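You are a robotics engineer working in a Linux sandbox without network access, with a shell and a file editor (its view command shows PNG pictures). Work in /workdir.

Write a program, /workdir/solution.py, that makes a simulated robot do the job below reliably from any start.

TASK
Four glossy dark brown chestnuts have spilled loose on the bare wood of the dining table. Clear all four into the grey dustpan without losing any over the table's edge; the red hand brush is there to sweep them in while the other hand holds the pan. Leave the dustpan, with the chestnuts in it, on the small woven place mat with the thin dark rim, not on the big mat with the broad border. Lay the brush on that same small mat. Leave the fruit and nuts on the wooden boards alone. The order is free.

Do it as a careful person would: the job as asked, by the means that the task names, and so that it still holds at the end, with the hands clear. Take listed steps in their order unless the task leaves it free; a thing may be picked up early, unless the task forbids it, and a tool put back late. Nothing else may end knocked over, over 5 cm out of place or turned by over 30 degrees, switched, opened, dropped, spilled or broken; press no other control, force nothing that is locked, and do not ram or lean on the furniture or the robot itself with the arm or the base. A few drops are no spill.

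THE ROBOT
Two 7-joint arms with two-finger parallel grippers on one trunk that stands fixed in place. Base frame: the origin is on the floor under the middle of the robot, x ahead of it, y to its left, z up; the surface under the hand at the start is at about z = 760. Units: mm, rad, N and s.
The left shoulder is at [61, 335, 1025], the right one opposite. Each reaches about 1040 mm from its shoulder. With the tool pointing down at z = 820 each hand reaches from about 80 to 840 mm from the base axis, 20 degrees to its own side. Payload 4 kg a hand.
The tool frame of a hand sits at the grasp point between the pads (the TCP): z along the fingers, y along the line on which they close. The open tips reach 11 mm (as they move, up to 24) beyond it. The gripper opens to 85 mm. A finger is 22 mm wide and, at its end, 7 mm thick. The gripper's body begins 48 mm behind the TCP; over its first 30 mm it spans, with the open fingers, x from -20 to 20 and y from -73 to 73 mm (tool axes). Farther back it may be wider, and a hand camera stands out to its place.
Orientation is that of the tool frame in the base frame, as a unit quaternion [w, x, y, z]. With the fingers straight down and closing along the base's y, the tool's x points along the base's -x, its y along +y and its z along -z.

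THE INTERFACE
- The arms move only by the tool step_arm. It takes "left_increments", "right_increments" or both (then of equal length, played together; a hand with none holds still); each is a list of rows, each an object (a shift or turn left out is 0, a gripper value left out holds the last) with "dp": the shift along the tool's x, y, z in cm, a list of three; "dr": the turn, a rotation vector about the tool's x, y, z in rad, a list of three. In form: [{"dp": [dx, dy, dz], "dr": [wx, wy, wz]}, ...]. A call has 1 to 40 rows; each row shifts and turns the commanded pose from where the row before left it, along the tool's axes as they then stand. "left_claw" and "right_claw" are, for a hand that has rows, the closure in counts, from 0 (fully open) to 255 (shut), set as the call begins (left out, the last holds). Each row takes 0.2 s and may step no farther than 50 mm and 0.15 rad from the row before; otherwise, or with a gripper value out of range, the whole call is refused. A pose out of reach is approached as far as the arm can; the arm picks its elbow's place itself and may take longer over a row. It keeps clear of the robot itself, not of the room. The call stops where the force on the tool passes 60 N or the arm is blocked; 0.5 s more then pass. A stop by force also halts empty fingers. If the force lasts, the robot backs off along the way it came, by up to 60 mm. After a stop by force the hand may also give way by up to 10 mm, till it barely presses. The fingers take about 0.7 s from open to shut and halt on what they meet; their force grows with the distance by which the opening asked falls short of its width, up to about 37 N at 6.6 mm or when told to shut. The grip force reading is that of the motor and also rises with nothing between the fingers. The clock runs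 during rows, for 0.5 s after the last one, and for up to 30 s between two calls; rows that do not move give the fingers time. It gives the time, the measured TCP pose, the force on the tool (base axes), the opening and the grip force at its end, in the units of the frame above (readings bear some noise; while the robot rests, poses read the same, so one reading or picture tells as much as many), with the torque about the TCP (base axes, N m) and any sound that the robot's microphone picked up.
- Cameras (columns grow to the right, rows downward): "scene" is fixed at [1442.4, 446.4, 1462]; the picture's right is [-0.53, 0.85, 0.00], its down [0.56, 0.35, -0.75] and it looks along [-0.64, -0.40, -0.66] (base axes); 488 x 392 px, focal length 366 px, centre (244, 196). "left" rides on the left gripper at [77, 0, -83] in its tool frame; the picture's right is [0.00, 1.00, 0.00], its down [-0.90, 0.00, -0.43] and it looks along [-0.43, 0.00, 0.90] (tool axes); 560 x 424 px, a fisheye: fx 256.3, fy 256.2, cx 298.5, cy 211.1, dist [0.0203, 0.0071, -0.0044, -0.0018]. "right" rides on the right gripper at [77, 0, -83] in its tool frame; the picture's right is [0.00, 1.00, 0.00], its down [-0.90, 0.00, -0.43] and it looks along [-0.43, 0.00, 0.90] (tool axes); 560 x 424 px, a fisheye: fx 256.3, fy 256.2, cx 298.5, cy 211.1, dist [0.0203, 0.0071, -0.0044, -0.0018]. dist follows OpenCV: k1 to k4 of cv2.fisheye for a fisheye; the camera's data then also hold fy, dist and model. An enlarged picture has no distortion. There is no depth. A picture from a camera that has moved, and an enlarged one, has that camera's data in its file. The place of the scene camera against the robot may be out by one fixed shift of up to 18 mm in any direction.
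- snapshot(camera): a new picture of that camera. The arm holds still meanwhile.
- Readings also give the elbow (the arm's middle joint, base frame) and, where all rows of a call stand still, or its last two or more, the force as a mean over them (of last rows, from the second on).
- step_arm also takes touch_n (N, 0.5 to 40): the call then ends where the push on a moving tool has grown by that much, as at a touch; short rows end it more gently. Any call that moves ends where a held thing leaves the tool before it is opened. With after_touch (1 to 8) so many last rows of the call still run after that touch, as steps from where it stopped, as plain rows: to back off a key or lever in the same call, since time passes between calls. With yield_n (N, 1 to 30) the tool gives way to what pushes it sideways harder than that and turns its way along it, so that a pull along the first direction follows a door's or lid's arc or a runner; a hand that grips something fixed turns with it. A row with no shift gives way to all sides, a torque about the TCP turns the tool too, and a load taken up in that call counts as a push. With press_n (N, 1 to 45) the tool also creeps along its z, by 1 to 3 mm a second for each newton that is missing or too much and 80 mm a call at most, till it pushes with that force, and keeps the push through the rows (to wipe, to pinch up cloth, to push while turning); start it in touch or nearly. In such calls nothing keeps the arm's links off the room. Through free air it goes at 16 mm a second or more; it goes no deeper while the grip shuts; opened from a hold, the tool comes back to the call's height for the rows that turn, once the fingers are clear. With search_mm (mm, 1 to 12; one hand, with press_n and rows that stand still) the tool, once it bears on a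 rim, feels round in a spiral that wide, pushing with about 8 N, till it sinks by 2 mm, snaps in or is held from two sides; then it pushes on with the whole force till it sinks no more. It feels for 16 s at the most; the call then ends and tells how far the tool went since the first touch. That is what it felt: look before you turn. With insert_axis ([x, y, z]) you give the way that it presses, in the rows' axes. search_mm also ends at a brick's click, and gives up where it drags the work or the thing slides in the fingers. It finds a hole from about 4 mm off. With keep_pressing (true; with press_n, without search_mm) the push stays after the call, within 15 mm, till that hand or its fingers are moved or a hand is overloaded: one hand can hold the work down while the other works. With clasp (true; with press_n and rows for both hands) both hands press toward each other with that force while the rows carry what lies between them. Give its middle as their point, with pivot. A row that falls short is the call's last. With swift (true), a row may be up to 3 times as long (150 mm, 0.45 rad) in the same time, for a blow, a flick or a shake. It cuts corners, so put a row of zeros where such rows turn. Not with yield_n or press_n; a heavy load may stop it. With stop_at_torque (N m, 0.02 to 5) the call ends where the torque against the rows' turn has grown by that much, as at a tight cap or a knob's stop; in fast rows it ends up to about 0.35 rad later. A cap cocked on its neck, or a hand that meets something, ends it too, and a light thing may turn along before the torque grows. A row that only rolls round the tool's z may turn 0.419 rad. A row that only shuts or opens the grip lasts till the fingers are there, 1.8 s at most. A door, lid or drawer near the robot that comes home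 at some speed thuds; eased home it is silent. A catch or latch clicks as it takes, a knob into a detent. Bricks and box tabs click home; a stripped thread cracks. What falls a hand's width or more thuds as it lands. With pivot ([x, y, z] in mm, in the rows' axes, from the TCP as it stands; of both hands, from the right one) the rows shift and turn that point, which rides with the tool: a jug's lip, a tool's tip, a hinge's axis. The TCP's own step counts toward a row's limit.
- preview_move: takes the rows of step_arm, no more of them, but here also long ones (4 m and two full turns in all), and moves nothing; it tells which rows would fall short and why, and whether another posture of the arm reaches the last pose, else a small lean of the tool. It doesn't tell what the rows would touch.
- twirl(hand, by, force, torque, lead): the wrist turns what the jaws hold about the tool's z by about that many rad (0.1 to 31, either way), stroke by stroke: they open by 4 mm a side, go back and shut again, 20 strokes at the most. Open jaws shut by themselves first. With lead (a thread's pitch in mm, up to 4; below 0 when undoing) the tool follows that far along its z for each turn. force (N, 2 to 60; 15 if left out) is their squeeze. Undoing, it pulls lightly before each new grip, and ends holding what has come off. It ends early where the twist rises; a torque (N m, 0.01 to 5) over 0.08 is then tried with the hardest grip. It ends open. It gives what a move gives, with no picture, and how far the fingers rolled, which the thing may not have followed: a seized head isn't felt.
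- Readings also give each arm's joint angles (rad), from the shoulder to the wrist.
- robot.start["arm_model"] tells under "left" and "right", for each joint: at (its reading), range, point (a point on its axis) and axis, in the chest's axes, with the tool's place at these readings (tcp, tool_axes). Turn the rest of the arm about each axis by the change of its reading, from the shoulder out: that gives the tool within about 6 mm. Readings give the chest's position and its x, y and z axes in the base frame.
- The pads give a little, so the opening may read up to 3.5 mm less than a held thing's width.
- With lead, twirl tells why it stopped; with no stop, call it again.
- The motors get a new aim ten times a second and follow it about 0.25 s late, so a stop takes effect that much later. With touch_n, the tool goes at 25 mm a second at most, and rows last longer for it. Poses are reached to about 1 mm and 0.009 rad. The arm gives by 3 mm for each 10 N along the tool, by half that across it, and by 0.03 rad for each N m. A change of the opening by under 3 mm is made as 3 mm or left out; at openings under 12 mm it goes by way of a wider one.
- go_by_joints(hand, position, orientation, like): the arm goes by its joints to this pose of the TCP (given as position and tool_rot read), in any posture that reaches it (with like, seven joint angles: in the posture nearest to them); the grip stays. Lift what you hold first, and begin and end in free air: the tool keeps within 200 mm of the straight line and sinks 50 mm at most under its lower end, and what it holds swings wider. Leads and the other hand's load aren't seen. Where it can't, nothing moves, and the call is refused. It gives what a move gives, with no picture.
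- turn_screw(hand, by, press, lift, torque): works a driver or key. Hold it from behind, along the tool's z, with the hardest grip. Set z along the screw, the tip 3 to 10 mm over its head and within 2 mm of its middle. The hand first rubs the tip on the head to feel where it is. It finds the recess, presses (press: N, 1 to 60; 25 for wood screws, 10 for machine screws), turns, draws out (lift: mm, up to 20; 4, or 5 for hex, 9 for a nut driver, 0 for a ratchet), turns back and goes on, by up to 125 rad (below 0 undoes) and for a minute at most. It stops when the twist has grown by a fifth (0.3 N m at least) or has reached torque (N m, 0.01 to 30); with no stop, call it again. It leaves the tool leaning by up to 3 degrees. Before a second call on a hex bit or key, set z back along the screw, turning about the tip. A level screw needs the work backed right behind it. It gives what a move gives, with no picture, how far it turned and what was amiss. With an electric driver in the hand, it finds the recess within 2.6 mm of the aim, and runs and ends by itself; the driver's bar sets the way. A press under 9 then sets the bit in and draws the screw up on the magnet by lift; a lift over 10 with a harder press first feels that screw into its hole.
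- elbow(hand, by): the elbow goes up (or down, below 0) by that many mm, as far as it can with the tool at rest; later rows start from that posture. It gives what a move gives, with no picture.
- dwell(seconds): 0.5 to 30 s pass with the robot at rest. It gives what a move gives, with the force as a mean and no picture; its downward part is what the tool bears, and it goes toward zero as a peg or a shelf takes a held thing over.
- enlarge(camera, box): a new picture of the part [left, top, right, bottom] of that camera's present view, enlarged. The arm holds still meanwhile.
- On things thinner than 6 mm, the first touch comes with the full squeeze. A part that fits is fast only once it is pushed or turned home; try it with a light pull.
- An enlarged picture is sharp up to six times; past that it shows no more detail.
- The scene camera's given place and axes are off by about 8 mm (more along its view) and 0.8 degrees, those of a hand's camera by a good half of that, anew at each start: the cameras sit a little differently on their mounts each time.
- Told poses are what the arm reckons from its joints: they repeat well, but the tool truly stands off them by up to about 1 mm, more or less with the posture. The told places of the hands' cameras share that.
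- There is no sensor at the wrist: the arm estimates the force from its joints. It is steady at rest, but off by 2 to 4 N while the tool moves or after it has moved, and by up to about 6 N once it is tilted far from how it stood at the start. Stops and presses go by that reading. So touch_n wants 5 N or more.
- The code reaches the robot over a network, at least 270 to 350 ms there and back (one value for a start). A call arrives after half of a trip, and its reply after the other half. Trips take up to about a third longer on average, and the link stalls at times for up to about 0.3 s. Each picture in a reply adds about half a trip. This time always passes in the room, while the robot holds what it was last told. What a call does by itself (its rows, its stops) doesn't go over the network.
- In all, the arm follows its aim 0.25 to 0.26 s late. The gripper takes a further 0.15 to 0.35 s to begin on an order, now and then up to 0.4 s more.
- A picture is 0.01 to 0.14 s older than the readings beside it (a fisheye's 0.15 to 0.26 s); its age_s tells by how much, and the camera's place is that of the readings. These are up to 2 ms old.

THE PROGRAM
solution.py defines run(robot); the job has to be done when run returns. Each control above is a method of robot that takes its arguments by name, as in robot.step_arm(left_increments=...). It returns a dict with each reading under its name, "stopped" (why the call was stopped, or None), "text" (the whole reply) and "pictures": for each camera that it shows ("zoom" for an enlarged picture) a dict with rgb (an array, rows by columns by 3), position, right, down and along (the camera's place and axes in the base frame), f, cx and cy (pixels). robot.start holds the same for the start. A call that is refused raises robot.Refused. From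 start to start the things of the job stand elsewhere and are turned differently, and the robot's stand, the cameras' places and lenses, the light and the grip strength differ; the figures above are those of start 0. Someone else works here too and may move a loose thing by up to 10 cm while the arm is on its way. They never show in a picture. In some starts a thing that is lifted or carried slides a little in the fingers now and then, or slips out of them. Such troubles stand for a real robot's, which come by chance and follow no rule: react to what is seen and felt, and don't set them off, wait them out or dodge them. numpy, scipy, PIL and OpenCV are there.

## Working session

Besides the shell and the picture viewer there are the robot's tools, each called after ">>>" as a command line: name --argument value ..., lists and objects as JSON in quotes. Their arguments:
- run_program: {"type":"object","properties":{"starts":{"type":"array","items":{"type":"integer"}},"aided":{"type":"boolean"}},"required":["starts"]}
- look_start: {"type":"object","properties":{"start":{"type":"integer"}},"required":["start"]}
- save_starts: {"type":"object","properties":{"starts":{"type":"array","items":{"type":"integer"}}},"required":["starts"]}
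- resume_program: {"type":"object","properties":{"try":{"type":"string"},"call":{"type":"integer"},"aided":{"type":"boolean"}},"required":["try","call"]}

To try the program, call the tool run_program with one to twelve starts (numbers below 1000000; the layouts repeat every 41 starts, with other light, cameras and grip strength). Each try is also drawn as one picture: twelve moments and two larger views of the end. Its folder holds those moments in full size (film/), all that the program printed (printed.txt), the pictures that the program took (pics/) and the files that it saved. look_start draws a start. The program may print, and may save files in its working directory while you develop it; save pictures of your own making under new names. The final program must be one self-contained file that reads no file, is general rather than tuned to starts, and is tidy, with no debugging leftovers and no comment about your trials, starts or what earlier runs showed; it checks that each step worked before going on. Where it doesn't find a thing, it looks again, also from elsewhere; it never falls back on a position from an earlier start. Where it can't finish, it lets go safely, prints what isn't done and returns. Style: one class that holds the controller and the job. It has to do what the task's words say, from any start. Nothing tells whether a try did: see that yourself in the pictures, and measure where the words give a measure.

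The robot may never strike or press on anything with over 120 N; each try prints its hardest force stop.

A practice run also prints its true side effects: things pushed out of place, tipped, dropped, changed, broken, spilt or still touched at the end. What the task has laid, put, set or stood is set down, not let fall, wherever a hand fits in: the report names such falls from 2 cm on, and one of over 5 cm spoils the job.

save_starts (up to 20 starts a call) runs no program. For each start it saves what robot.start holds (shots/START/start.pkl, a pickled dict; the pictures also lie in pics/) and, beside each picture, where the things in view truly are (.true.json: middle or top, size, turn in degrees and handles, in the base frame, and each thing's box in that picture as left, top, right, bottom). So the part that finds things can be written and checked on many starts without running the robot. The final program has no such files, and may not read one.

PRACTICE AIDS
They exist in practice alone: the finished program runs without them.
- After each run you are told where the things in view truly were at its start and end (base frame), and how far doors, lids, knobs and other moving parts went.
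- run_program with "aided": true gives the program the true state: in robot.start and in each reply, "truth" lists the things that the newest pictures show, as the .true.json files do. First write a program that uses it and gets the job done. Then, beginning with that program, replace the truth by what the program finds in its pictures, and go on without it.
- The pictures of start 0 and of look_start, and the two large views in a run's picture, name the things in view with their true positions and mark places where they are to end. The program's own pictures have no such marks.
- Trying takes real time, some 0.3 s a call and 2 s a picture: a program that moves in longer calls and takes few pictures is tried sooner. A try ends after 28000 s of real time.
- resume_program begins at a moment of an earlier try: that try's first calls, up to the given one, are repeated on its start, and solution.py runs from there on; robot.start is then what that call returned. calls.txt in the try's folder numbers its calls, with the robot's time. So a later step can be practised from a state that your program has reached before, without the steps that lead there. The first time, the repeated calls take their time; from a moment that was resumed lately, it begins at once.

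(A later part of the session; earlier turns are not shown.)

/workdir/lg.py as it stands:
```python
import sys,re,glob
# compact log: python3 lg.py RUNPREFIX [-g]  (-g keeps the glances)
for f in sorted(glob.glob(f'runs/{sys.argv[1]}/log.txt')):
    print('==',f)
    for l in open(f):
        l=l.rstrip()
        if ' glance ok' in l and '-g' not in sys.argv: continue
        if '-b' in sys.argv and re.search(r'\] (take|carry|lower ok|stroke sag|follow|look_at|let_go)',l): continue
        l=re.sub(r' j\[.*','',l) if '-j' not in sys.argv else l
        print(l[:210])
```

>>> run_program --starts '[8217,8219,8224,8222,8212,8206,8225,8229]' --aided false

```text
start 8217: the program ran to its end; ended at 1276 s after 574 calls; force stops 0; side effects: none; picture: runs/029_start8217/film.png
truly, at the start (base frame, mm): chestnut middle [265.0, -457.0, 769.0], turned 12.0 degrees; dustpan top [613.0, -842.0, 765.0], turned 114.0 degrees; chestnut middle [505.0, -605.0, 770.0], turned 175.0 degrees; chestnut middle [262.0, -636.0, 769.0], turned 44.0 degrees; chestnut middle [300.0, -827.0, 769.0], turned 142.0 degrees; dustpan middle [628.0, -877.0, 792.0], turned 114.0 degrees; bamboo place mat middle [771.0, -375.0, 762.0], turned 45.0 degrees; hand brush middle [373.0, -470.0, 799.0], turned 57.0 degrees
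truly, at the end (base frame, mm): chestnut middle [265.0, -457.0, 769.0], turned 12.0 degrees; dustpan top [457.0, -487.0, 767.0], turned -109.0 degrees; chestnut middle [462.0, -540.0, 776.0], turned 99.0 degrees; chestnut middle [262.0, -636.0, 769.0], turned 44.0 degrees; chestnut middle [375.0, -649.0, 769.0], turned 155.0 degrees; dustpan middle [469.0, -451.0, 794.0], turned -109.0 degrees; bamboo place mat middle [771.0, -375.0, 762.0], turned 45.0 degrees; hand brush middle [437.0, -749.0, 778.0], turned 164.0 degrees; torch spark button middle [208.0, -961.0, 908.0], slid to -0.0 (shut 0.0, open 4.0); torch gas valve middle [229.0, -980.0, 887.0], turned to 0.0 degrees (shut 0.0, open 90.0); cook's torch middle [195.0, -990.0, 832.0], turned -25.0 degrees; candle middle [435.0, -1107.0, 837.0], turned -45.0 degrees
truly, parts that move: torch spark button slides from 0 (shut) to 4 (open) mm: -0 at the start, -0 to -0 on the way, -0 at the end; torch gas valve turns from 0 (shut) to 90 (open) degrees: 0 at the start, 0 to 0 on the way, 0 at the end
Looking again, as the brush slipped out of the fingers.
Looking again, as the pan has slid in the fingers or is on something.
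Looking again, as a chestnut isn't where it was.
Looking again, as a chestnut isn't where it was.
Looking again, as a chestnut isn't where it was.
Looking again, as a chestnut isn't where it was.
Looking again, as a chestnut isn't where it was.
Looking again, as a chestnut isn't where it was.
Looking again, as a chestnut isn't where it was.
Looking again, as a chestnut isn't where it was.
Looking again, as a chestnut isn't where it was.
Not done: the pan isn't on the small mat; the brush isn't on the small mat; 3 of the chestnuts not in the pan.

start 8219: the program ran to its end; ended at 981 s after 471 calls; force stops 0; side effects: none; picture: runs/029_start8219/film.png
truly, at the start (base frame, mm): chestnut middle [439.0, -320.0, 769.0], turned -126.0 degrees; dustpan top [760.0, -765.0, 765.0], turned 120.0 degrees; chestnut middle [516.0, -329.0, 770.0], turned 37.0 degrees; chestnut middle [263.0, -507.0, 769.0], turned -143.0 degrees; chestnut middle [348.0, -683.0, 769.0], turned -22.0 degrees; dustpan middle [779.0, -798.0, 792.0], turned 120.0 degrees; bamboo place mat middle [877.0, -268.0, 762.0], turned 45.0 degrees; hand brush middle [541.0, -516.0, 799.0], turned -165.0 degrees; torch spark button middle [315.0, -855.0, 908.0], slid to -0.0 (shut 0.0, open 4.0); torch gas valve middle [336.0, -874.0, 887.0], turned to 0.0 degrees (shut 0.0, open 90.0); cook's torch middle [302.0, -883.0, 832.0], turned -25.0 degrees
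truly, at the end (base frame, mm): chestnut middle [439.0, -320.0, 769.0], turned -126.0 degrees; dustpan top [929.0, -331.0, 768.0], turned -30.0 degrees; chestnut middle [969.0, -352.0, 777.0], turned -120.0 degrees; chestnut middle [943.0, -372.0, 777.0], turned -35.0 degrees; chestnut middle [914.0, -356.0, 777.0], turned 134.0 degrees; dustpan middle [896.0, -312.0, 795.0], turned -30.0 degrees; bamboo place mat middle [877.0, -269.0, 762.0], turned 45.0 degrees; hand brush middle [752.0, -128.0, 802.0], turned 31.0 degrees; torch spark button middle [315.0, -855.0, 908.0], slid to -0.0 (shut 0.0, open 4.0); torch gas valve middle [336.0, -874.0, 887.0], turned to 0.0 degrees (shut 0.0, open 90.0); cook's torch middle [302.0, -883.0, 832.0], turned -25.0 degrees
truly, parts that move: torch spark button slides from 0 (shut) to 4 (open) mm: -0 at the start, -0 to -0 on the way, -0 at the end; torch gas valve turns from 0 (shut) to 90 (open) degrees: 0 at the start, 0 to 0 on the way, 0 at the end; nut cracker lever turns from 0 (shut) to 90 (open) degrees: 0 at the start, 0 to 0 on the way, 0 at the end
Looking again, as the right arm can't take the pan that way.
Not done: 1 of the chestnuts not in the pan.

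start 8224: the program ran to its end; ended at 1049 s after 481 calls; force stops 0; side effects: none; picture: runs/029_start8224/film.png
truly, at the start (base frame, mm): chestnut middle [416.0, -382.0, 769.0], turned -125.0 degrees; dustpan top [661.0, -861.0, 765.0], turned 125.0 degrees; chestnut middle [384.0, -578.0, 770.0], turned -166.0 degrees; chestnut middle [238.0, -571.0, 769.0], turned -127.0 degrees; chestnut middle [473.0, -476.0, 769.0], turned -72.0 degrees; dustpan middle [683.0, -892.0, 792.0], turned 125.0 degrees; bamboo place mat middle [806.0, -339.0, 762.0], turned 45.0 degrees; hand brush middle [575.0, -452.0, 799.0], turned 131.0 degrees
truly, at the end (base frame, mm): chestnut middle [841.0, -412.0, 777.0], turned -113.0 degrees; dustpan top [815.0, -372.0, 768.0], turned -45.0 degrees; chestnut middle [812.0, -424.0, 777.0], turned 126.0 degrees; chestnut middle [238.0, -571.0, 769.0], turned -127.0 degrees; chestnut middle [827.0, -384.0, 777.0], turned -26.0 degrees; dustpan middle [788.0, -345.0, 795.0], turned -45.0 degrees; bamboo place mat middle [806.0, -340.0, 762.0], turned 45.0 degrees; hand brush middle [658.0, -166.0, 802.0], turned 45.0 degrees; torch spark button middle [244.0, -926.0, 908.0], slid to -0.0 (shut 0.0, open 4.0); torch gas valve middle [265.0, -945.0, 887.0], turned to 0.0 degrees (shut 0.0, open 90.0); cook's torch middle [231.0, -954.0, 832.0], turned -25.0 degrees
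truly, parts that move: torch spark button slides from 0 (shut) to 4 (open) mm: -0 at the start, -0 to -0 on the way, -0 at the end; torch gas valve turns from 0 (shut) to 90 (open) degrees: 0 at the start, 0 to 0 on the way, 0 at the end
Looking again, as a chestnut isn't where it was.
Not done: 1 of the chestnuts not in the pan.

start 8222: the program ran to its end; ended at 708 s after 345 calls; force stops 0; side effects: none; picture: runs/029_start8222/film.png
truly, at the start (base frame, mm): chestnut middle [544.0, 323.0, 769.0], turned 144.0 degrees; dustpan top [774.0, 676.0, 765.0], turned -144.0 degrees; chestnut middle [431.0, 397.0, 770.0], turned 60.0 degrees; chestnut middle [764.0, 146.0, 769.0], turned -176.0 degrees; chestnut middle [710.0, 317.0, 769.0], turned -103.0 degrees; dustpan middle [805.0, 699.0, 792.0], turned -144.0 degrees; bamboo place mat middle [410.0, 806.0, 762.0], turned 135.0 degrees; hand brush middle [420.0, 508.0, 799.0], turned 48.0 degrees
truly, at the end (base frame, mm): chestnut middle [544.0, 323.0, 769.0], turned 144.0 degrees; dustpan top [643.0, 493.0, 765.0], turned -60.0 degrees; chestnut middle [431.0, 397.0, 770.0], turned 60.0 degrees; chestnut middle [764.0, 146.0, 769.0], turned -176.0 degrees; chestnut middle [644.0, 446.0, 774.0], turned -177.0 degrees; dustpan middle [624.0, 526.0, 792.0], turned -60.0 degrees; bamboo place mat middle [410.0, 806.0, 762.0], turned 135.0 degrees; hand brush middle [781.0, 79.0, 790.0], turned 19.0 degrees
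truly, parts that move: torch spark button slides from 0 (shut) to 4 (open) mm: -0 at the start, -0 to -0 on the way, -0 at the end; torch gas valve turns from 0 (shut) to 90 (open) degrees: 0 at the start, 0 to 0 on the way, 0 at the end
Looking again, as the pan has slid in the fingers or is on something.
Looking again, as the brush has slid in the fingers or is on something.
Looking again, as can't find the brush.
Looking again, as can't find the brush.
Looking again, as can't find the brush.
Looking again, as can't find the brush.
Looking again, as can't find the brush.
Not done: the pan isn't on the small mat; the brush isn't on the small mat; 4 of the chestnuts not in the pan.

start 8212: the program ran to its end; ended at 411 s after 179 calls; force stops 0; side effects: none; picture: runs/029_start8212/film.png
truly, at the start (base frame, mm): chestnut middle [714.0, -305.0, 769.0], turned -32.0 degrees; dustpan top [900.0, -210.0, 765.0], turned 180.0 degrees; chestnut middle [571.0, -397.0, 770.0], turned 36.0 degrees; chestnut middle [616.0, -140.0, 769.0], turned 170.0 degrees; chestnut middle [809.0, -486.0, 769.0], turned -121.0 degrees; dustpan middle [938.0, -210.0, 792.0], turned 180.0 degrees; bamboo place mat middle [810.0, 230.0, 762.0], turned 90.0 degrees; hand brush middle [640.0, 5.0, 799.0], turned 3.0 degrees
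truly, at the end (base frame, mm): chestnut middle [951.0, 218.0, 777.0], turned 71.0 degrees; dustpan top [919.0, 206.0, 768.0], turned 0.0 degrees; chestnut middle [916.0, 213.0, 777.0], turned 122.0 degrees; chestnut middle [950.0, 177.0, 777.0], turned -54.0 degrees; chestnut middle [950.0, 249.0, 777.0], turned -32.0 degrees; dustpan middle [881.0, 206.0, 795.0], turned 0.0 degrees; bamboo place mat middle [810.0, 230.0, 762.0], turned 90.0 degrees; hand brush middle [631.0, 243.0, 802.0], turned 75.0 degrees; tealight block middle [662.0, 685.0, 785.0], turned -57.0 degrees
truly, parts that move: torch spark button slides from 0 (shut) to 4 (open) mm: -0 at the start, -0 to -0 on the way, -0 at the end; torch gas valve turns from 0 (shut) to 90 (open) degrees: 0 at the start, 0 to 0 on the way, 0 at the end
Done: the pan with the chestnuts and the brush are on the small mat.

start 8206: the program ran to its end; ended at 472 s after 206 calls; force stops 0; side effects: none; picture: runs/029_start8206/film.png
truly, at the start (base frame, mm): chestnut middle [651.0, -293.0, 769.0], turned -7.0 degrees; dustpan top [938.0, -226.0, 765.0], turned 162.0 degrees; chestnut middle [630.0, -234.0, 770.0], turned -102.0 degrees; chestnut middle [671.0, -441.0, 769.0], turned 39.0 degrees; chestnut middle [554.0, -401.0, 769.0], turned -95.0 degrees; dustpan middle [974.0, -238.0, 792.0], turned 162.0 degrees; bamboo place mat middle [810.0, 230.0, 762.0], turned 90.0 degrees; hand brush middle [655.0, -10.0, 799.0], turned 173.0 degrees; torch spark button middle [827.0, -582.0, 908.0], slid to -0.0 (shut 0.0, open 4.0); torch gas valve middle [855.0, -581.0, 887.0], turned to 0.0 degrees (shut 0.0, open 90.0); cook's torch middle [838.0, -612.0, 832.0], turned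 20.0 degrees
truly, at the end (base frame, mm): chestnut middle [914.0, 238.0, 777.0], turned 23.0 degrees; dustpan top [890.0, 205.0, 768.0], turned 0.0 degrees; chestnut middle [869.0, 193.0, 777.0], turned -24.0 degrees; chestnut middle [926.0, 207.0, 777.0], turned 114.0 degrees; chestnut middle [900.0, 192.0, 777.0], turned 70.0 degrees; dustpan middle [852.0, 205.0, 795.0], turned 0.0 degrees; bamboo place mat middle [810.0, 230.0, 762.0], turned 90.0 degrees; hand brush middle [603.0, 214.0, 802.0], turned 90.0 degrees; tealight block middle [662.0, 685.0, 785.0], turned -57.0 degrees
truly, parts that move: torch spark button slides from 0 (shut) to 4 (open) mm: -0 at the start, -0 to -0 on the way, -0 at the end; torch gas valve turns from 0 (shut) to 90 (open) degrees: 0 at the start, 0 to 0 on the way, 0 at the end
Looking again, as the pan has slid in the fingers or is on something.
Done: the pan with the chestnuts and the brush are on the small mat.

start 8225: the program ran to its end; ended at 385 s after 166 calls; force stops 0; side effects: none; picture: runs/029_start8225/film.png
truly, at the start (base frame, mm): chestnut middle [559.0, -218.0, 769.0], turned 106.0 degrees; dustpan top [908.0, -260.0, 765.0], turned -175.0 degrees; chestnut middle [645.0, -426.0, 770.0], turned 30.0 degrees; chestnut middle [561.0, -360.0, 769.0], turned -26.0 degrees; chestnut middle [647.0, -188.0, 769.0], turned 122.0 degrees; dustpan middle [946.0, -257.0, 792.0], turned -175.0 degrees; bamboo place mat middle [810.0, 230.0, 762.0], turned 90.0 degrees; hand brush middle [771.0, -20.0, 799.0], turned -180.0 degrees
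truly, at the end (base frame, mm): chestnut middle [923.0, 157.0, 776.0], turned -136.0 degrees; dustpan top [930.0, 197.0, 768.0], turned 0.0 degrees; chestnut middle [953.0, 166.0, 777.0], turned 90.0 degrees; chestnut middle [960.0, 199.0, 777.0], turned 31.0 degrees; chestnut middle [950.0, 247.0, 777.0], turned -157.0 degrees; dustpan middle [892.0, 197.0, 795.0], turned 0.0 degrees; bamboo place mat middle [810.0, 230.0, 762.0], turned 90.0 degrees; hand brush middle [616.0, 233.0, 802.0], turned 75.0 degrees; tealight block middle [662.0, 685.0, 785.0], turned -57.0 degrees
truly, parts that move: torch spark button slides from 0 (shut) to 4 (open) mm: -0 at the start, -0 to -0 on the way, -0 at the end; torch gas valve turns from 0 (shut) to 90 (open) degrees: 0 at the start, 0 to 0 on the way, 0 at the end
Done: the pan with the chestnuts and the brush are on the small mat.

start 8229: the program ran to its end; ended at 452 s after 200 calls; force stops 0; side effects: none; picture: runs/029_start8229/film.png
truly, at the start (base frame, mm): chestnut middle [568.0, -333.0, 769.0], turned 149.0 degrees; dustpan top [900.0, -210.0, 765.0], turned 180.0 degrees; chestnut middle [632.0, -215.0, 770.0], turned -145.0 degrees; chestnut middle [511.0, -299.0, 769.0], turned 159.0 degrees; chestnut middle [712.0, -444.0, 769.0], turned 93.0 degrees; dustpan middle [938.0, -210.0, 792.0], turned 180.0 degrees; bamboo place mat middle [810.0, 230.0, 762.0], turned 90.0 degrees; hand brush middle [726.0, -28.0, 799.0], turned 2.0 degrees
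truly, at the end (base frame, mm): chestnut middle [905.0, 169.0, 776.0], turned -112.0 degrees; dustpan top [907.0, 212.0, 768.0], turned 0.0 degrees; chestnut middle [900.0, 203.0, 777.0], turned -28.0 degrees; chestnut middle [939.0, 174.0, 777.0], turned -97.0 degrees; chestnut middle [926.0, 217.0, 777.0], turned 153.0 degrees; dustpan middle [869.0, 212.0, 795.0], turned 0.0 degrees; bamboo place mat middle [810.0, 230.0, 762.0], turned 90.0 degrees; hand brush middle [611.0, 222.0, 802.0], turned 90.0 degrees; tealight block middle [662.0, 685.0, 785.0], turned -57.0 degrees
truly, parts that move: torch spark button slides from 0 (shut) to 4 (open) mm: -0 at the start, -0 to -0 on the way, -0 at the end; torch gas valve turns from 0 (shut) to 90 (open) degrees: 0 at the start, 0 to 0 on the way, 0 at the end
Done: the pan with the chestnuts and the brush are on the small mat.
```

```bash
cd /workdir; python3 lg.py '029_start8219' -b | cut -c1-200; python3 lg.py '029_start8224' -b | cut -c1-200
```

```text
== runs/029_start8219/log.txt
[48 c24] survey pan(782,-800,120) brush(541,-514,-165) nuts (352,-682) (518,-328) (442,-318) (268,-505) load  mat(880,-267,135) edge(342,-340,-45)
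[198 c85] stroke gather 1 cost 1420 (309,-640,-105)->(557,-706,-105)
[227 c101] stroke IN 1 cost 194 (538,-800,-0)->(540,-497,-0)
[258 c115] stroke gather 1 cost 1708 (182,-605,75)->(362,-653,75)
[283 c130] stroke gather 1 cost 1138 (296,-552,30)->(360,-662,30)
[306 c145] stroke gather 1 cost 682 (417,-722,90)->(544,-722,90)
[330 c160] stroke IN 1 cost 144 (538,-680,-0)->(539,-497,-0)
[374 c180] stroke gather 1 cost 3709 (559,-446,135)->(649,-356,135)
[412 c200] stroke gather 1 cost 2164 (499,-306,60)->(566,-345,60)
[434 c215] stroke gather 1 cost 1724 (514,-336,45)->(568,-391,45)
[604 c286] stroke IN 1 cost 1756 (663,-250,-45)->(534,-379,-45)
   plan_sweep #10 NONE 0s
   plan_sweep #11 NONE 0s
   PREVIEW right hand would fall short: row 22 (row 22: the arm would meet the other arm; short by 8.0 mm and 0.017 rad; another posture of the arm reaches the last pose)
[620 c295] EXC in carry RuntimeError("the right arm can't take the pan that way") | pan(509,-491,45) brush(625,-288,-45) nuts (438,-318) load (37,-28) (83,4) (69,-28)
[685 c328] survey pan(505,-497,46) brush(676,-248,-44) nuts (442,-318) load (46,-30) (90,3) (76,-25) mat(880,-268,135) edge(342,-340,-45)
   plan_sweep #13 NONE 0s
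   plan_sweep #14 NONE 0s
[806 c383] survey pan(898,-310,-30) brush(755,-127,31) nuts (442,-318) load (42,-27) (88,2) (75,-25) mat(880,-268,-45) edge(342,-340,-45)
   plan_sweep #16 NONE 0s
   plan_sweep #17 NONE 0s
[850 c405] survey pan(897,-310,-30) brush(753,-129,30) nuts (442,-318) load (42,-27) (88,2) (75,-25) mat(880,-268,-45) edge(342,-340,-45)
   plan_sweep #19 NONE 0s
   plan_sweep #20 NONE 0s
[894 c427] survey pan(897,-310,-30) brush(755,-127,30) nuts (442,-318) load (42,-27) (88,2) (75,-25) mat(880,-268,-45) edge(342,-340,-45)
   plan_sweep #22 NONE 0s
   plan_sweep #23 NONE 0s
[937 c449] survey pan(898,-311,-30) brush(755,-127,30) nuts (442,-318) load (41,-27) (89,0) (75,-25) mat(880,-268,135) edge(342,-340,-45)
   plan_sweep #25 NONE 0s
   plan_sweep #26 NONE 0s
[980 c471] survey pan(897,-310,-30) brush(755,-127,30) nuts (442,-318) load (42,-27) (88,2) (75,-25) mat(880,-268,-45) edge(342,-340,-45)
   plan_sweep #28 NONE 0s
   plan_sweep #29 NONE 0s
[980 c471] END real 2557s pictures 150 mem 451 go_by_joints 377 snapshot 279 step_arm 1663 preview_move 144
== runs/029_start8224/log.txt
[47 c22] survey pan(684,-893,126) brush(575,-453,132) nuts (472,-488) (235,-582) (415,-388) (385,-585) load  mat(810,-340,135) edge(346,-344,-45)
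[217 c84] stroke gather 1 cost 2064 (390,-505,-135)->(522,-637,-135)
[253 c104] stroke gather 1 cost 978 (449,-680,-75)->(774,-593,-75)
[289 c120] stroke IN 1 cost 207 (788,-674,15)->(717,-408,15)
[310 c129] EXC in glance RuntimeError("a chestnut isn't where it was") | pan(750,-299,-75) brush(752,-533,15) nuts (412,-382) (472,-475) (238,-570) load
[372 c162] survey pan(751,-287,-75) brush(804,-527,15) nuts (415,-388) (475,-485) (232,-582) (725,-530) load  mat(810,-340,135) edge(346,-344,-45)
[475 c207] stroke IN 1 cost 704 (710,-589,15)->(651,-369,15)
[494 c216] glance CHANGED  (640,-448) (475,-485) (415,-388) (232,-582) load
[509 c223] stroke gather 1 cost 1495 (401,-558,75)->(649,-625,75)
[589 c260] stroke gather 1 cost 1656 (637,-541,-60)->(703,-502,-60)
[624 c280] stroke IN 1 cost 653 (685,-570,0)->(685,-283,0)
[661 c296] stroke gather 1 cost 606 (571,-497,75)->(693,-530,75)
[674 c304] glance CHANGED  (718,-522) (415,-388) (232,-582) load (80,-3) (102,10)
[689 c311] stroke IN 1 cost 369 (685,-576,0)->(685,-282,0)
[720 c325] stroke gather 1 cost 1095 (384,-335,-120)->(676,-504,-120)
[768 c346] stroke IN 1 cost 763 (625,-590,0)->(625,-408,0)
   plan_sweep #11 NONE 0s
   plan_sweep #12 NONE 0s
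[868 c393] survey pan(790,-344,-45) brush(660,-170,45) nuts (232,-582) load (63,1) (79,-40) (86,-11) mat(810,-340,-44) edge(344,-342,-45)
   plan_sweep #14 NONE 0s
   plan_sweep #15 NONE 0s
[913 c415] survey pan(791,-344,-45) brush(661,-169,46) nuts (235,-582) load (62,-0) (76,-39) (85,-13) mat(810,-340,136) edge(344,-342,-45)
   plan_sweep #17 NONE 0s
   plan_sweep #18 NONE 0s
[958 c437] survey pan(791,-344,-45) brush(661,-169,46) nuts (232,-582) load (78,-9) (76,-39) (55,4) mat(810,-340,136) edge(344,-342,-45)
   plan_sweep #20 NONE 0s
   plan_sweep #21 NONE 0s
[1004 c459] survey pan(790,-344,-45) brush(661,-168,46) nuts (232,-582) load (59,1) (79,-40) (84,-10) mat(810,-340,135) edge(344,-342,-45)
   plan_sweep #23 NONE 0s
   plan_sweep #24 NONE 0s
[1048 c481] survey pan(790,-343,-45) brush(661,-169,46) nuts (232,-582) load (63,1) (77,-38) (86,-12) mat(810,-340,136) edge(344,-342,-45)
   plan_sweep #26 NONE 0s
   plan_sweep #27 NONE 0s
[1048 c481] END real 2655s pictures 151 mem 460 go_by_joints 372 snapshot 290 step_arm 1792 preview_move 117
```

```bash
cd /workdir; python3 lg.py '029_start8217' | cut -c1-210 | head -110; python3 lg.py '029_start8222' | cut -c1-200 | head -50
```

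```text
== runs/029_start8217/log.txt
[36 c19] look_at [ 160. -840.]
[45 c22] survey pan(628,-879,114) brush(376,-470,57) nuts (505,-610) (298,-830) (268,-638) (265,-460) load  mat(771,-378,-45) edge(343,-343,-45)
[45 c22] follow b.p.Pb
[45 c22] take brush:r(60, 0)+0(376,-470,57)
[87 c33] carry brush (700,-250,-15)(700,-225,-15)
[92 c35] lower ok sag 0.4
[99 c38] take pan:r(20, 121)-0.75(628,-879,114)
[131 c50] carry pan (725,-625,165)(700,-500,-135)(625,-425,-135)(500,-400,-90)(450,-400,-75)
[137 c52] lower ok sag 1.9
[149 c56] take pan:l(-85, 0)+0.75(450,-399,-75)
[171 c67] carry pan (417,-399,-75)
[177 c69] lower ok sag 2.2
[177 c69] take brush:r(-49, 0)+0.3(701,-224,-15)
[206 c80] carry brush (600,-700,-120)(548,-653,-165)
[209 c82] lower ok sag -0.7
[209 c84] stroke IN 1 cost 990 (548,-653,-165)->(500,-477,-165)
[226 c90] carry brush (535,-603,-165)
[226 c90] stroke sag -0.7
   plan_sweep #1 NONE 0s
   plan_sweep #2 NONE 0s
[226 c92] follow P.b.b.
[244 c96] carry pan (500,-325,-45)(525,-325,-30)(750,-350,-30)(792,-356,-45)
[249 c98] lower ok sag 3.2
[269 c104] lower ok sag -0.6
[276 c107] take brush:r(30, 0)-0(535,-603,-165)
   c118 STOP stopped in row 14 (right hand): the held thing left the tool; the commanded pose is now the measured one
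[304 c118] EXC in carry RuntimeError('the brush slipped out of the fingers') | pan(792,-358,-45) brush(573,-453,135) nuts (268,-638) (268,-458) (298,-830) load (83,28)
[304 c118] let_go
[334 c138] look_at [ 240. -670.]
[343 c141] survey pan(791,-359,-45) brush, bristles right(553,-485,130) nuts (300,-828) (260,-635) (265,-460) load (85,27) mat(770,-378,135) edge(340,-342,-45)
[343 c141] follow bP
[343 c141] take brush:r(-46, 24)-0(553,-485,130)
[379 c152] carry brush, bristles right (475,-850,-165)(450,-875,-165)(415,-900,-180)
[382 c154] lower ok sag 3.5
[382 c154] take pan:l(-85, 0)+0.75(791,-359,-45)
[408 c165] carry pan (500,-400,-105)
[417 c169] lower WRONG sag 31.0
[417 c169] EXC in follow RuntimeError('the pan has slid in the fingers or is on something') | pan(502,-401,-104) brush, bristles right(417,-901,-180) nuts (260,-635) (300,-828) (265,-460) (491,-445) load (86,28
[417 c169] let_go
[431 c175] carry pan (650,-375,-75)
[438 c177] lower ok sag 30.8
[475 c199] look_at [ 190. -690.]
[484 c202] survey pan(648,-376,-75) brush, bristles right(412,-904,-179) nuts (300,-828) (265,-642) (265,-460) load (95,29) mat(770,-378,135) edge(343,-342,-45)
[484 c202] follow Pb
[494 c203] take pan:l(-85, 0)+0.75(648,-376,-75)
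[520 c214] carry pan (500,-400,-105)
[526 c216] lower ok sag 0.9
[526 c216] take brush:r(-46, 24)-0(412,-904,-179)
[548 c227] carry brush, bristles right (390,-900,-180)
[552 c229] lower ok sag 0.3
[552 c231] stroke gather 1 cost 1734 (390,-900,-180)->(390,-774,-180)
[565 c237] carry brush, bristles right (390,-803,180)
[565 c237] stroke sag 0.3
[565 c239] follow Pb
[571 c242] carry pan (450,-400,-90)
[577 c244] lower ok sag 0.3
[582 c247] carry brush, bristles right (312,-835,135)
[586 c249] lower ok sag 0.6
[586 c251] stroke gather 1 cost 1121 (312,-835,135)->(402,-746,135)
[598 c257] carry brush, bristles right (381,-766,135)
[598 c257] stroke sag 0.6
[598 c259] follow Pb
[605 c262] carry pan (463,-433,-105)
[611 c264] lower ok sag 0.1
[616 c267] carry brush, bristles right (444,-738,165)
[620 c269] lower ok sag 0.5
[620 c271] EXC in glance RuntimeError("a chestnut isn't where it was") | pan(464,-432,-105) brush, bristles right(444,-738,165) nuts (265,-642) (376,-644) load (90,23)
[620 c271] let_go
[666 c296] look_at [ 170. -690.]
[675 c299] survey pan(463,-432,-106) brush, bristles right(435,-738,165) nuts (375,-652) (260,-640) (265,-458) load (94,27) mat(770,-378,-45) edge(343,-342,-45)
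[675 c299] follow Pb
[684 c300] take pan:l(-85, 0)+0.75(463,-432,-106)
[701 c308] take brush:r(-46, 24)-0(435,-738,165)
[721 c319] carry brush, bristles right (436,-746,164)
[726 c321] lower ok sag 0.1
[726 c323] EXC in glance RuntimeError("a chestnut isn't where it was") | pan(462,-432,-106) brush, bristles right(436,-745,164) nuts (260,-640) (375,-652) load (90,23)
[726 c323] let_go
[770 c348] look_at [ 170. -700.]
[780 c351] survey pan(461,-431,-106) brush, bristles right(434,-748,163) nuts (375,-652) (260,-635) (265,-460) load (97,24) mat(770,-378,135) edge(346,-344,-45)
[780 c351] follow Pb
[788 c352] take pan:l(-85, 0)+0.75(461,-431,-106)
[806 c360] EXC in glance RuntimeError("a chestnut isn't where it was") | pan(459,-432,-107) brush, bristles right(434,-748,163) nuts (375,-652) (260,-635) load (90,22)
[806 c360] let_go
[844 c382] look_at [ 180. -690.]
[854 c385] survey pan(457,-432,-107) brush, bristles right(431,-747,163) nuts (375,-652) (262,-642) (265,-460) load (95,25) mat(770,-378,135) edge(346,-344,-45)
[854 c385] follow Pb
[863 c386] take pan:l(-85, 0)+0.75(457,-432,-107)
[881 c394] EXC in glance RuntimeError("a chestnut isn't where it was") | pan(458,-434,-107) brush, bristles right(431,-747,163) nuts (262,-642) (375,-652) load (89,21)
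[881 c394] let_go
[886 c397] carry pan (475,-450,-105)
[892 c399] lower ok sag 0.4
[929 c421] look_at [ 170. -690.]
[938 c424] survey pan(473,-448,-106) brush, bristles right(434,-748,163) nuts (375,-652) (260,-640) (265,-460) load (96,26) mat(770,-378,135) edge(343,-342,-45)
[938 c424] follow Pb
[947 c425] take pan:l(-85, 0)+0.75(473,-448,-106)
[965 c433] EXC in glance RuntimeError("a chestnut isn't where it was") | pan(476,-448,-106) brush, bristles right(434,-748,163) nuts (375,-652) (260,-640) load (92,21)
[965 c433] let_go
[1003 c455] look_at [ 170. -840.]
[1012 c458] look_at [ 150. -500.]
[1016 c460] survey pan(475,-448,-106) brush, bristles right(433,-748,163) nuts (375,-652) (260,-638) (265,-460) load (94,22) mat(770,-378,135) edge(344,-342,-45)
[1016 c460] follow Pb
[1026 c461] take pan:l(-85, 0)+0.75(475,-448,-106)
[1044 c469] EXC in glance RuntimeError("a chestnut isn't where it was") | pan(475,-448,-107) brush, bristles right(433,-748,163) nuts (375,-652) (260,-638) load (91,23)
[1044 c469] let_go
[1082 c491] look_at [ 180. -700.]
[1091 c494] survey pan(473,-448,-107) brush, bristles right(432,-747,163) nuts (375,-652) (260,-635) (265,-460) load (94,24) mat(770,-378,135) edge(343,-342,-45)
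[1091 c494] follow Pb
[1100 c495] take pan:l(-85, 0)+0.75(473,-448,-107)
[1118 c503] EXC in glance RuntimeError("a chestnut isn't where it was") | pan(474,-447,-108) brush, bristles right(432,-747,163) nuts (375,-652) (260,-635) load (93,23)
== runs/029_start8222/log.txt
[36 c19] look_at [150. 620.]
[49 c23] survey pan(809,699,-143) brush(423,508,47) nuts (428,392) (540,318) (760,142) (708,310) load  mat(411,808,45) edge(378,375,45)
[49 c23] follow B.P.Pb
[49 c23] take brush:l(-46, 0)+0(423,508,47)
[85 c34] carry brush (525,475,15)(575,450,0)(700,400,15)(708,249,30)
[91 c36] lower ok sag 0.7
[98 c39] take pan:l(20, -121)-0.4(809,699,-143)
[119 c50] carry pan (700,575,-60)
[123 c52] lower ok sag 1.1
[130 c55] take pan:l(-85, 0)+0.75(700,575,-60)
[157 c66] carry pan (650,525,-60)(620,521,-60)
[167 c70] lower WRONG sag 18.0
[167 c70] EXC in follow RuntimeError('the pan has slid in the fingers or is on something') | pan(620,520,-60) brush(708,249,30) nuts (550,325) (708,310) (435,398) (760,142) (642,481) load
[167 c70] let_go
[173 c73] carry pan (775,600,-45)
[178 c75] lower ok sag 18.7
[216 c97] look_at [200. 650.]
[226 c100] survey pan(775,603,-45) brush(703,245,30) nuts (428,392) (540,320) (712,310) (760,142) load  mat(412,808,45) edge(378,375,45)
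[226 c100] follow Pb
[226 c100] take pan:l(-85, 0)+0.75(775,603,-45)
[256 c111] carry pan (625,521,-60)
[262 c113] lower ok sag 1.0
[262 c113] take brush:r(-54, 0)+0.7(703,245,30)
[284 c124] carry brush (713,249,30)
[288 c126] lower ok sag -0.5
[288 c128] stroke IN 1 cost 639 (713,249,30)->(622,407,30)
[304 c134] carry brush (688,296,30)
[304 c134] stroke sag -0.5
[304 c136] follow bP
[312 c139] carry brush (708,78,15)
[321 c143] lower WRONG sag 23.0
[321 c143] EXC in follow RuntimeError('the brush has slid in the fingers or is on something') | pan(626,522,-60) brush(708,79,15) nuts (752,145) (428,392) (540,320) (732,85) load (78,-30)
[321 c143] let_go
[326 c146] carry brush (800,25,15)
[331 c148] lower ok sag 17.3
[373 c173] look_at [200. 670.]
[410 c192] EXC in survey RuntimeError("can't find the brush") | pan(626,522,-60) brush(800,25,15) nuts (752,145) (428,392) (540,320) (732,85) load (78,-30)
[410 c192] let_go
[443 c211] look_at [200. 670.]
[484 c230] EXC in survey RuntimeError("can't find the brush") | pan(626,522,-60) brush(800,25,15) nuts (752,145) (428,392) (540,320) (732,85) load (78,-30)
[484 c230] let_go
[519 c249] look_at [200. 660.]
[559 c268] EXC in survey RuntimeError("can't find the brush") | pan(626,522,-60) brush(800,25,15) nuts (752,145) (428,392) (540,320) (732,85) load (78,-30)
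[559 c268] let_go
[595 c287] look_at [200. 670.]
[635 c306] EXC in survey RuntimeError("can't find the brush") | pan(626,522,-60) brush(800,25,15) nuts (752,145) (428,392) (540,320) (732,85) load (78,-30)
[635 c306] let_go
[669 c325] look_at [200. 670.]
[706 c344] EXC in survey RuntimeError("can't find the brush") | pan(626,522,-60) brush(800,25,15) nuts (752,145) (428,392) (540,320) (732,85) load (78,-30)
```

```bash
cd /workdir; wc -l src/*; cat src/a_head.py
```

```text
  140 src/a_head.py
  361 src/b_vision.py
  691 src/c_plan.py
  505 src/d_job.py
   78 src/z_debug.py
 1775 total
"""Sweep four chestnuts into the dustpan, then leave pan and brush on the small mat.

Lengths are in mm and angles in rad. A thing's place is (x, y, yaw) in the base frame.
In a thing's own frame x points from the handle to the lip or head, and z is the
height above the table.
"""
import contextlib
import re
from types import SimpleNamespace

import cv2
import numpy as np
from scipy import ndimage, sparse
from scipy.sparse.csgraph import dijkstra
from scipy.spatial import cKDTree
from scipy.spatial.transform import Rotation

TABLE = 760.0
HANDS = ("left", "right")
CHESTNUTS = 4
NUT_RADIUS = 17.0
MAT_SIZE = np.array([550.0, 370.0])
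MAT_HEIGHT = 3.0
WOOD_HUE = 0.41
PAN_LIP, PAN_BACK, PAN_SIDE = 171.5, -43.0, 122.5
PAN_SAFE = 104.0       # a chestnut nearer to the lip than this is not yet in the pan

# The top view: a grid on the table's plane, rows along x and columns along y.
CELL = 2.5
COARSE = 10.0
ORIGIN = np.array([0.0, -1300.0])
SHAPE = (560, 1040)
GRID = ORIGIN + CELL * np.moveaxis(np.indices(SHAPE), 0, -1).astype(np.float32)
COARSE_GRID = GRID[::4, ::4]


# ---------------------------------------------------------------- geometry

def turn(vector):
    return Rotation.from_rotvec(vector).as_matrix()


def wrap(angle):
    return (angle + np.pi) % (2 * np.pi) - np.pi


def heading(yaw):
    return np.stack([np.cos(yaw), np.sin(yaw)], -1)


def length(vectors):
    return np.linalg.norm(vectors, axis=-1)


def nearest(points, others):
    """How far each point is from the nearest of the others, seen from above."""
    return length(points[..., None, :2] - others[:, :2]).min(-1, initial=1e4)


def to_base(places, points):
    """Points (m, 2 or more) of a thing's frame, for places (..., 3), as (..., m, 2 or more)."""
    places, points = np.asarray(places, float), np.asarray(points, float)
    c, s = np.cos(places[..., 2:]), np.sin(places[..., 2:])
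    out = np.broadcast_to(points, places.shape[:-1] + points.shape).copy()
    out[..., 0] = places[..., :1] + c * points[:, 0] - s * points[:, 1]
    out[..., 1] = places[..., 1:2] + s * points[:, 0] + c * points[:, 1]
    return out


def to_local(place, points):
    """Base points (..., 2) in the frame of a place; the two broadcast."""
    place = np.asarray(place, float)
    d = np.asarray(points, float)[..., :2] - place[..., :2]
    c, s = np.cos(place[..., 2]), np.sin(place[..., 2])
    return np.stack([c * d[..., 0] + s * d[..., 1], c * d[..., 1] - s * d[..., 0]], -1)


def box(x0, x1, half, z0, z1, rise=0.0):
    """Corners of a bar along x whose x0 end stands higher by rise."""
    return np.array([(x, y, z + rise * (x == x0)) for x in (x0, x1) for y in (-half, half)
                     for z in (z0, z1)], float)


def mirrored(points):
    points = np.array(points, float)
    other = points.copy()
    other[:, 1] *= -1
    return np.concatenate([points, other])


def on_side(points, side):
    """The standing brush's points after it has toppled; side is where its bristles point."""
    return np.stack([points[:, 0], side * (39 - points[:, 2]), 18 + side * points[:, 1]], -1)


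def cell_of(points, cell=CELL):
    return (np.asarray(points)[..., :2] - ORIGIN) / cell


def sample(grid, points, cell=CELL):
    """The grid's values at base points; beyond it, those of its border."""
    index = np.rint(cell_of(points, cell)).astype(int)
    return grid[..., np.clip(index[..., 0], 0, grid.shape[-2] - 1),
                np.clip(index[..., 1], 0, grid.shape[-1] - 1)]


def fill(grid, points, value, cell=CELL, corner=0):
    """Paint the convex hull of base points into a grid."""
    corners = np.rint((cell_of(points, cell) - corner)[:, ::-1] * 16).astype(np.int32)
    cv2.fillConvexPoly(grid, cv2.convexHull(corners), value, shift=4)


def ramp(value, low, high):
    return np.clip((value - low) / (high - low), 0, 1)


def disc(radius):
    return cv2.getStructuringElement(cv2.MORPH_ELLIPSE, (2 * radius + 1, 2 * radius + 1))


# What the cameras see of the things: convex parts, back to front, each with its colour.
PAN_RIM = mirrored([(PAN_LIP, PAN_SIDE, 2), (0, PAN_SIDE, 52), (PAN_BACK, PAN_SIDE, 55)])
PAN_FOOT = mirrored([(PAN_LIP, PAN_SIDE, 0), (PAN_BACK, PAN_SIDE, 0)])
PAN_HANDLE = box(-170, -38, 11, 34, 50, rise=14)
BRUSH_PARTS = [("straw", box(-16, 136, 19, 0, 48)),
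               ("red", mirrored([(x, y, z) for x, y in ((-21, 16), (100, 16), (141, 11))
                                 for z in (51, 61)])),
               ("red", box(-137, -10, 9.5, 53, 66, rise=8))]
LOOKS = {
    "pan": [("shaded", np.concatenate([PAN_RIM, PAN_FOOT])), ("grey", PAN_RIM),
            ("grey", PAN_HANDLE)],
    "walls": [("grey", np.array([(PAN_LIP, y, 0), (0, y, 52), (PAN_BACK, y, 55), (PAN_BACK, y, 0)]))
              for y in (-PAN_SIDE, PAN_SIDE)] + [("grey", box(PAN_BACK, PAN_BACK, PAN_SIDE, 0, 55)),
                                                 ("grey", PAN_HANDLE)],
    "chestnut": [("brown", box(-14, 14, 14, 0, 19))],
    "mat": [("woven", box(-275, 275, 185, 0, 3))],
    "brush": BRUSH_PARTS,
    "brush, bristles left": [(c, on_side(p, 1)) for c, p in BRUSH_PARTS],
    "brush, bristles right": [(c, on_side(p, -1)) for c, p in BRUSH_PARTS],
}
```

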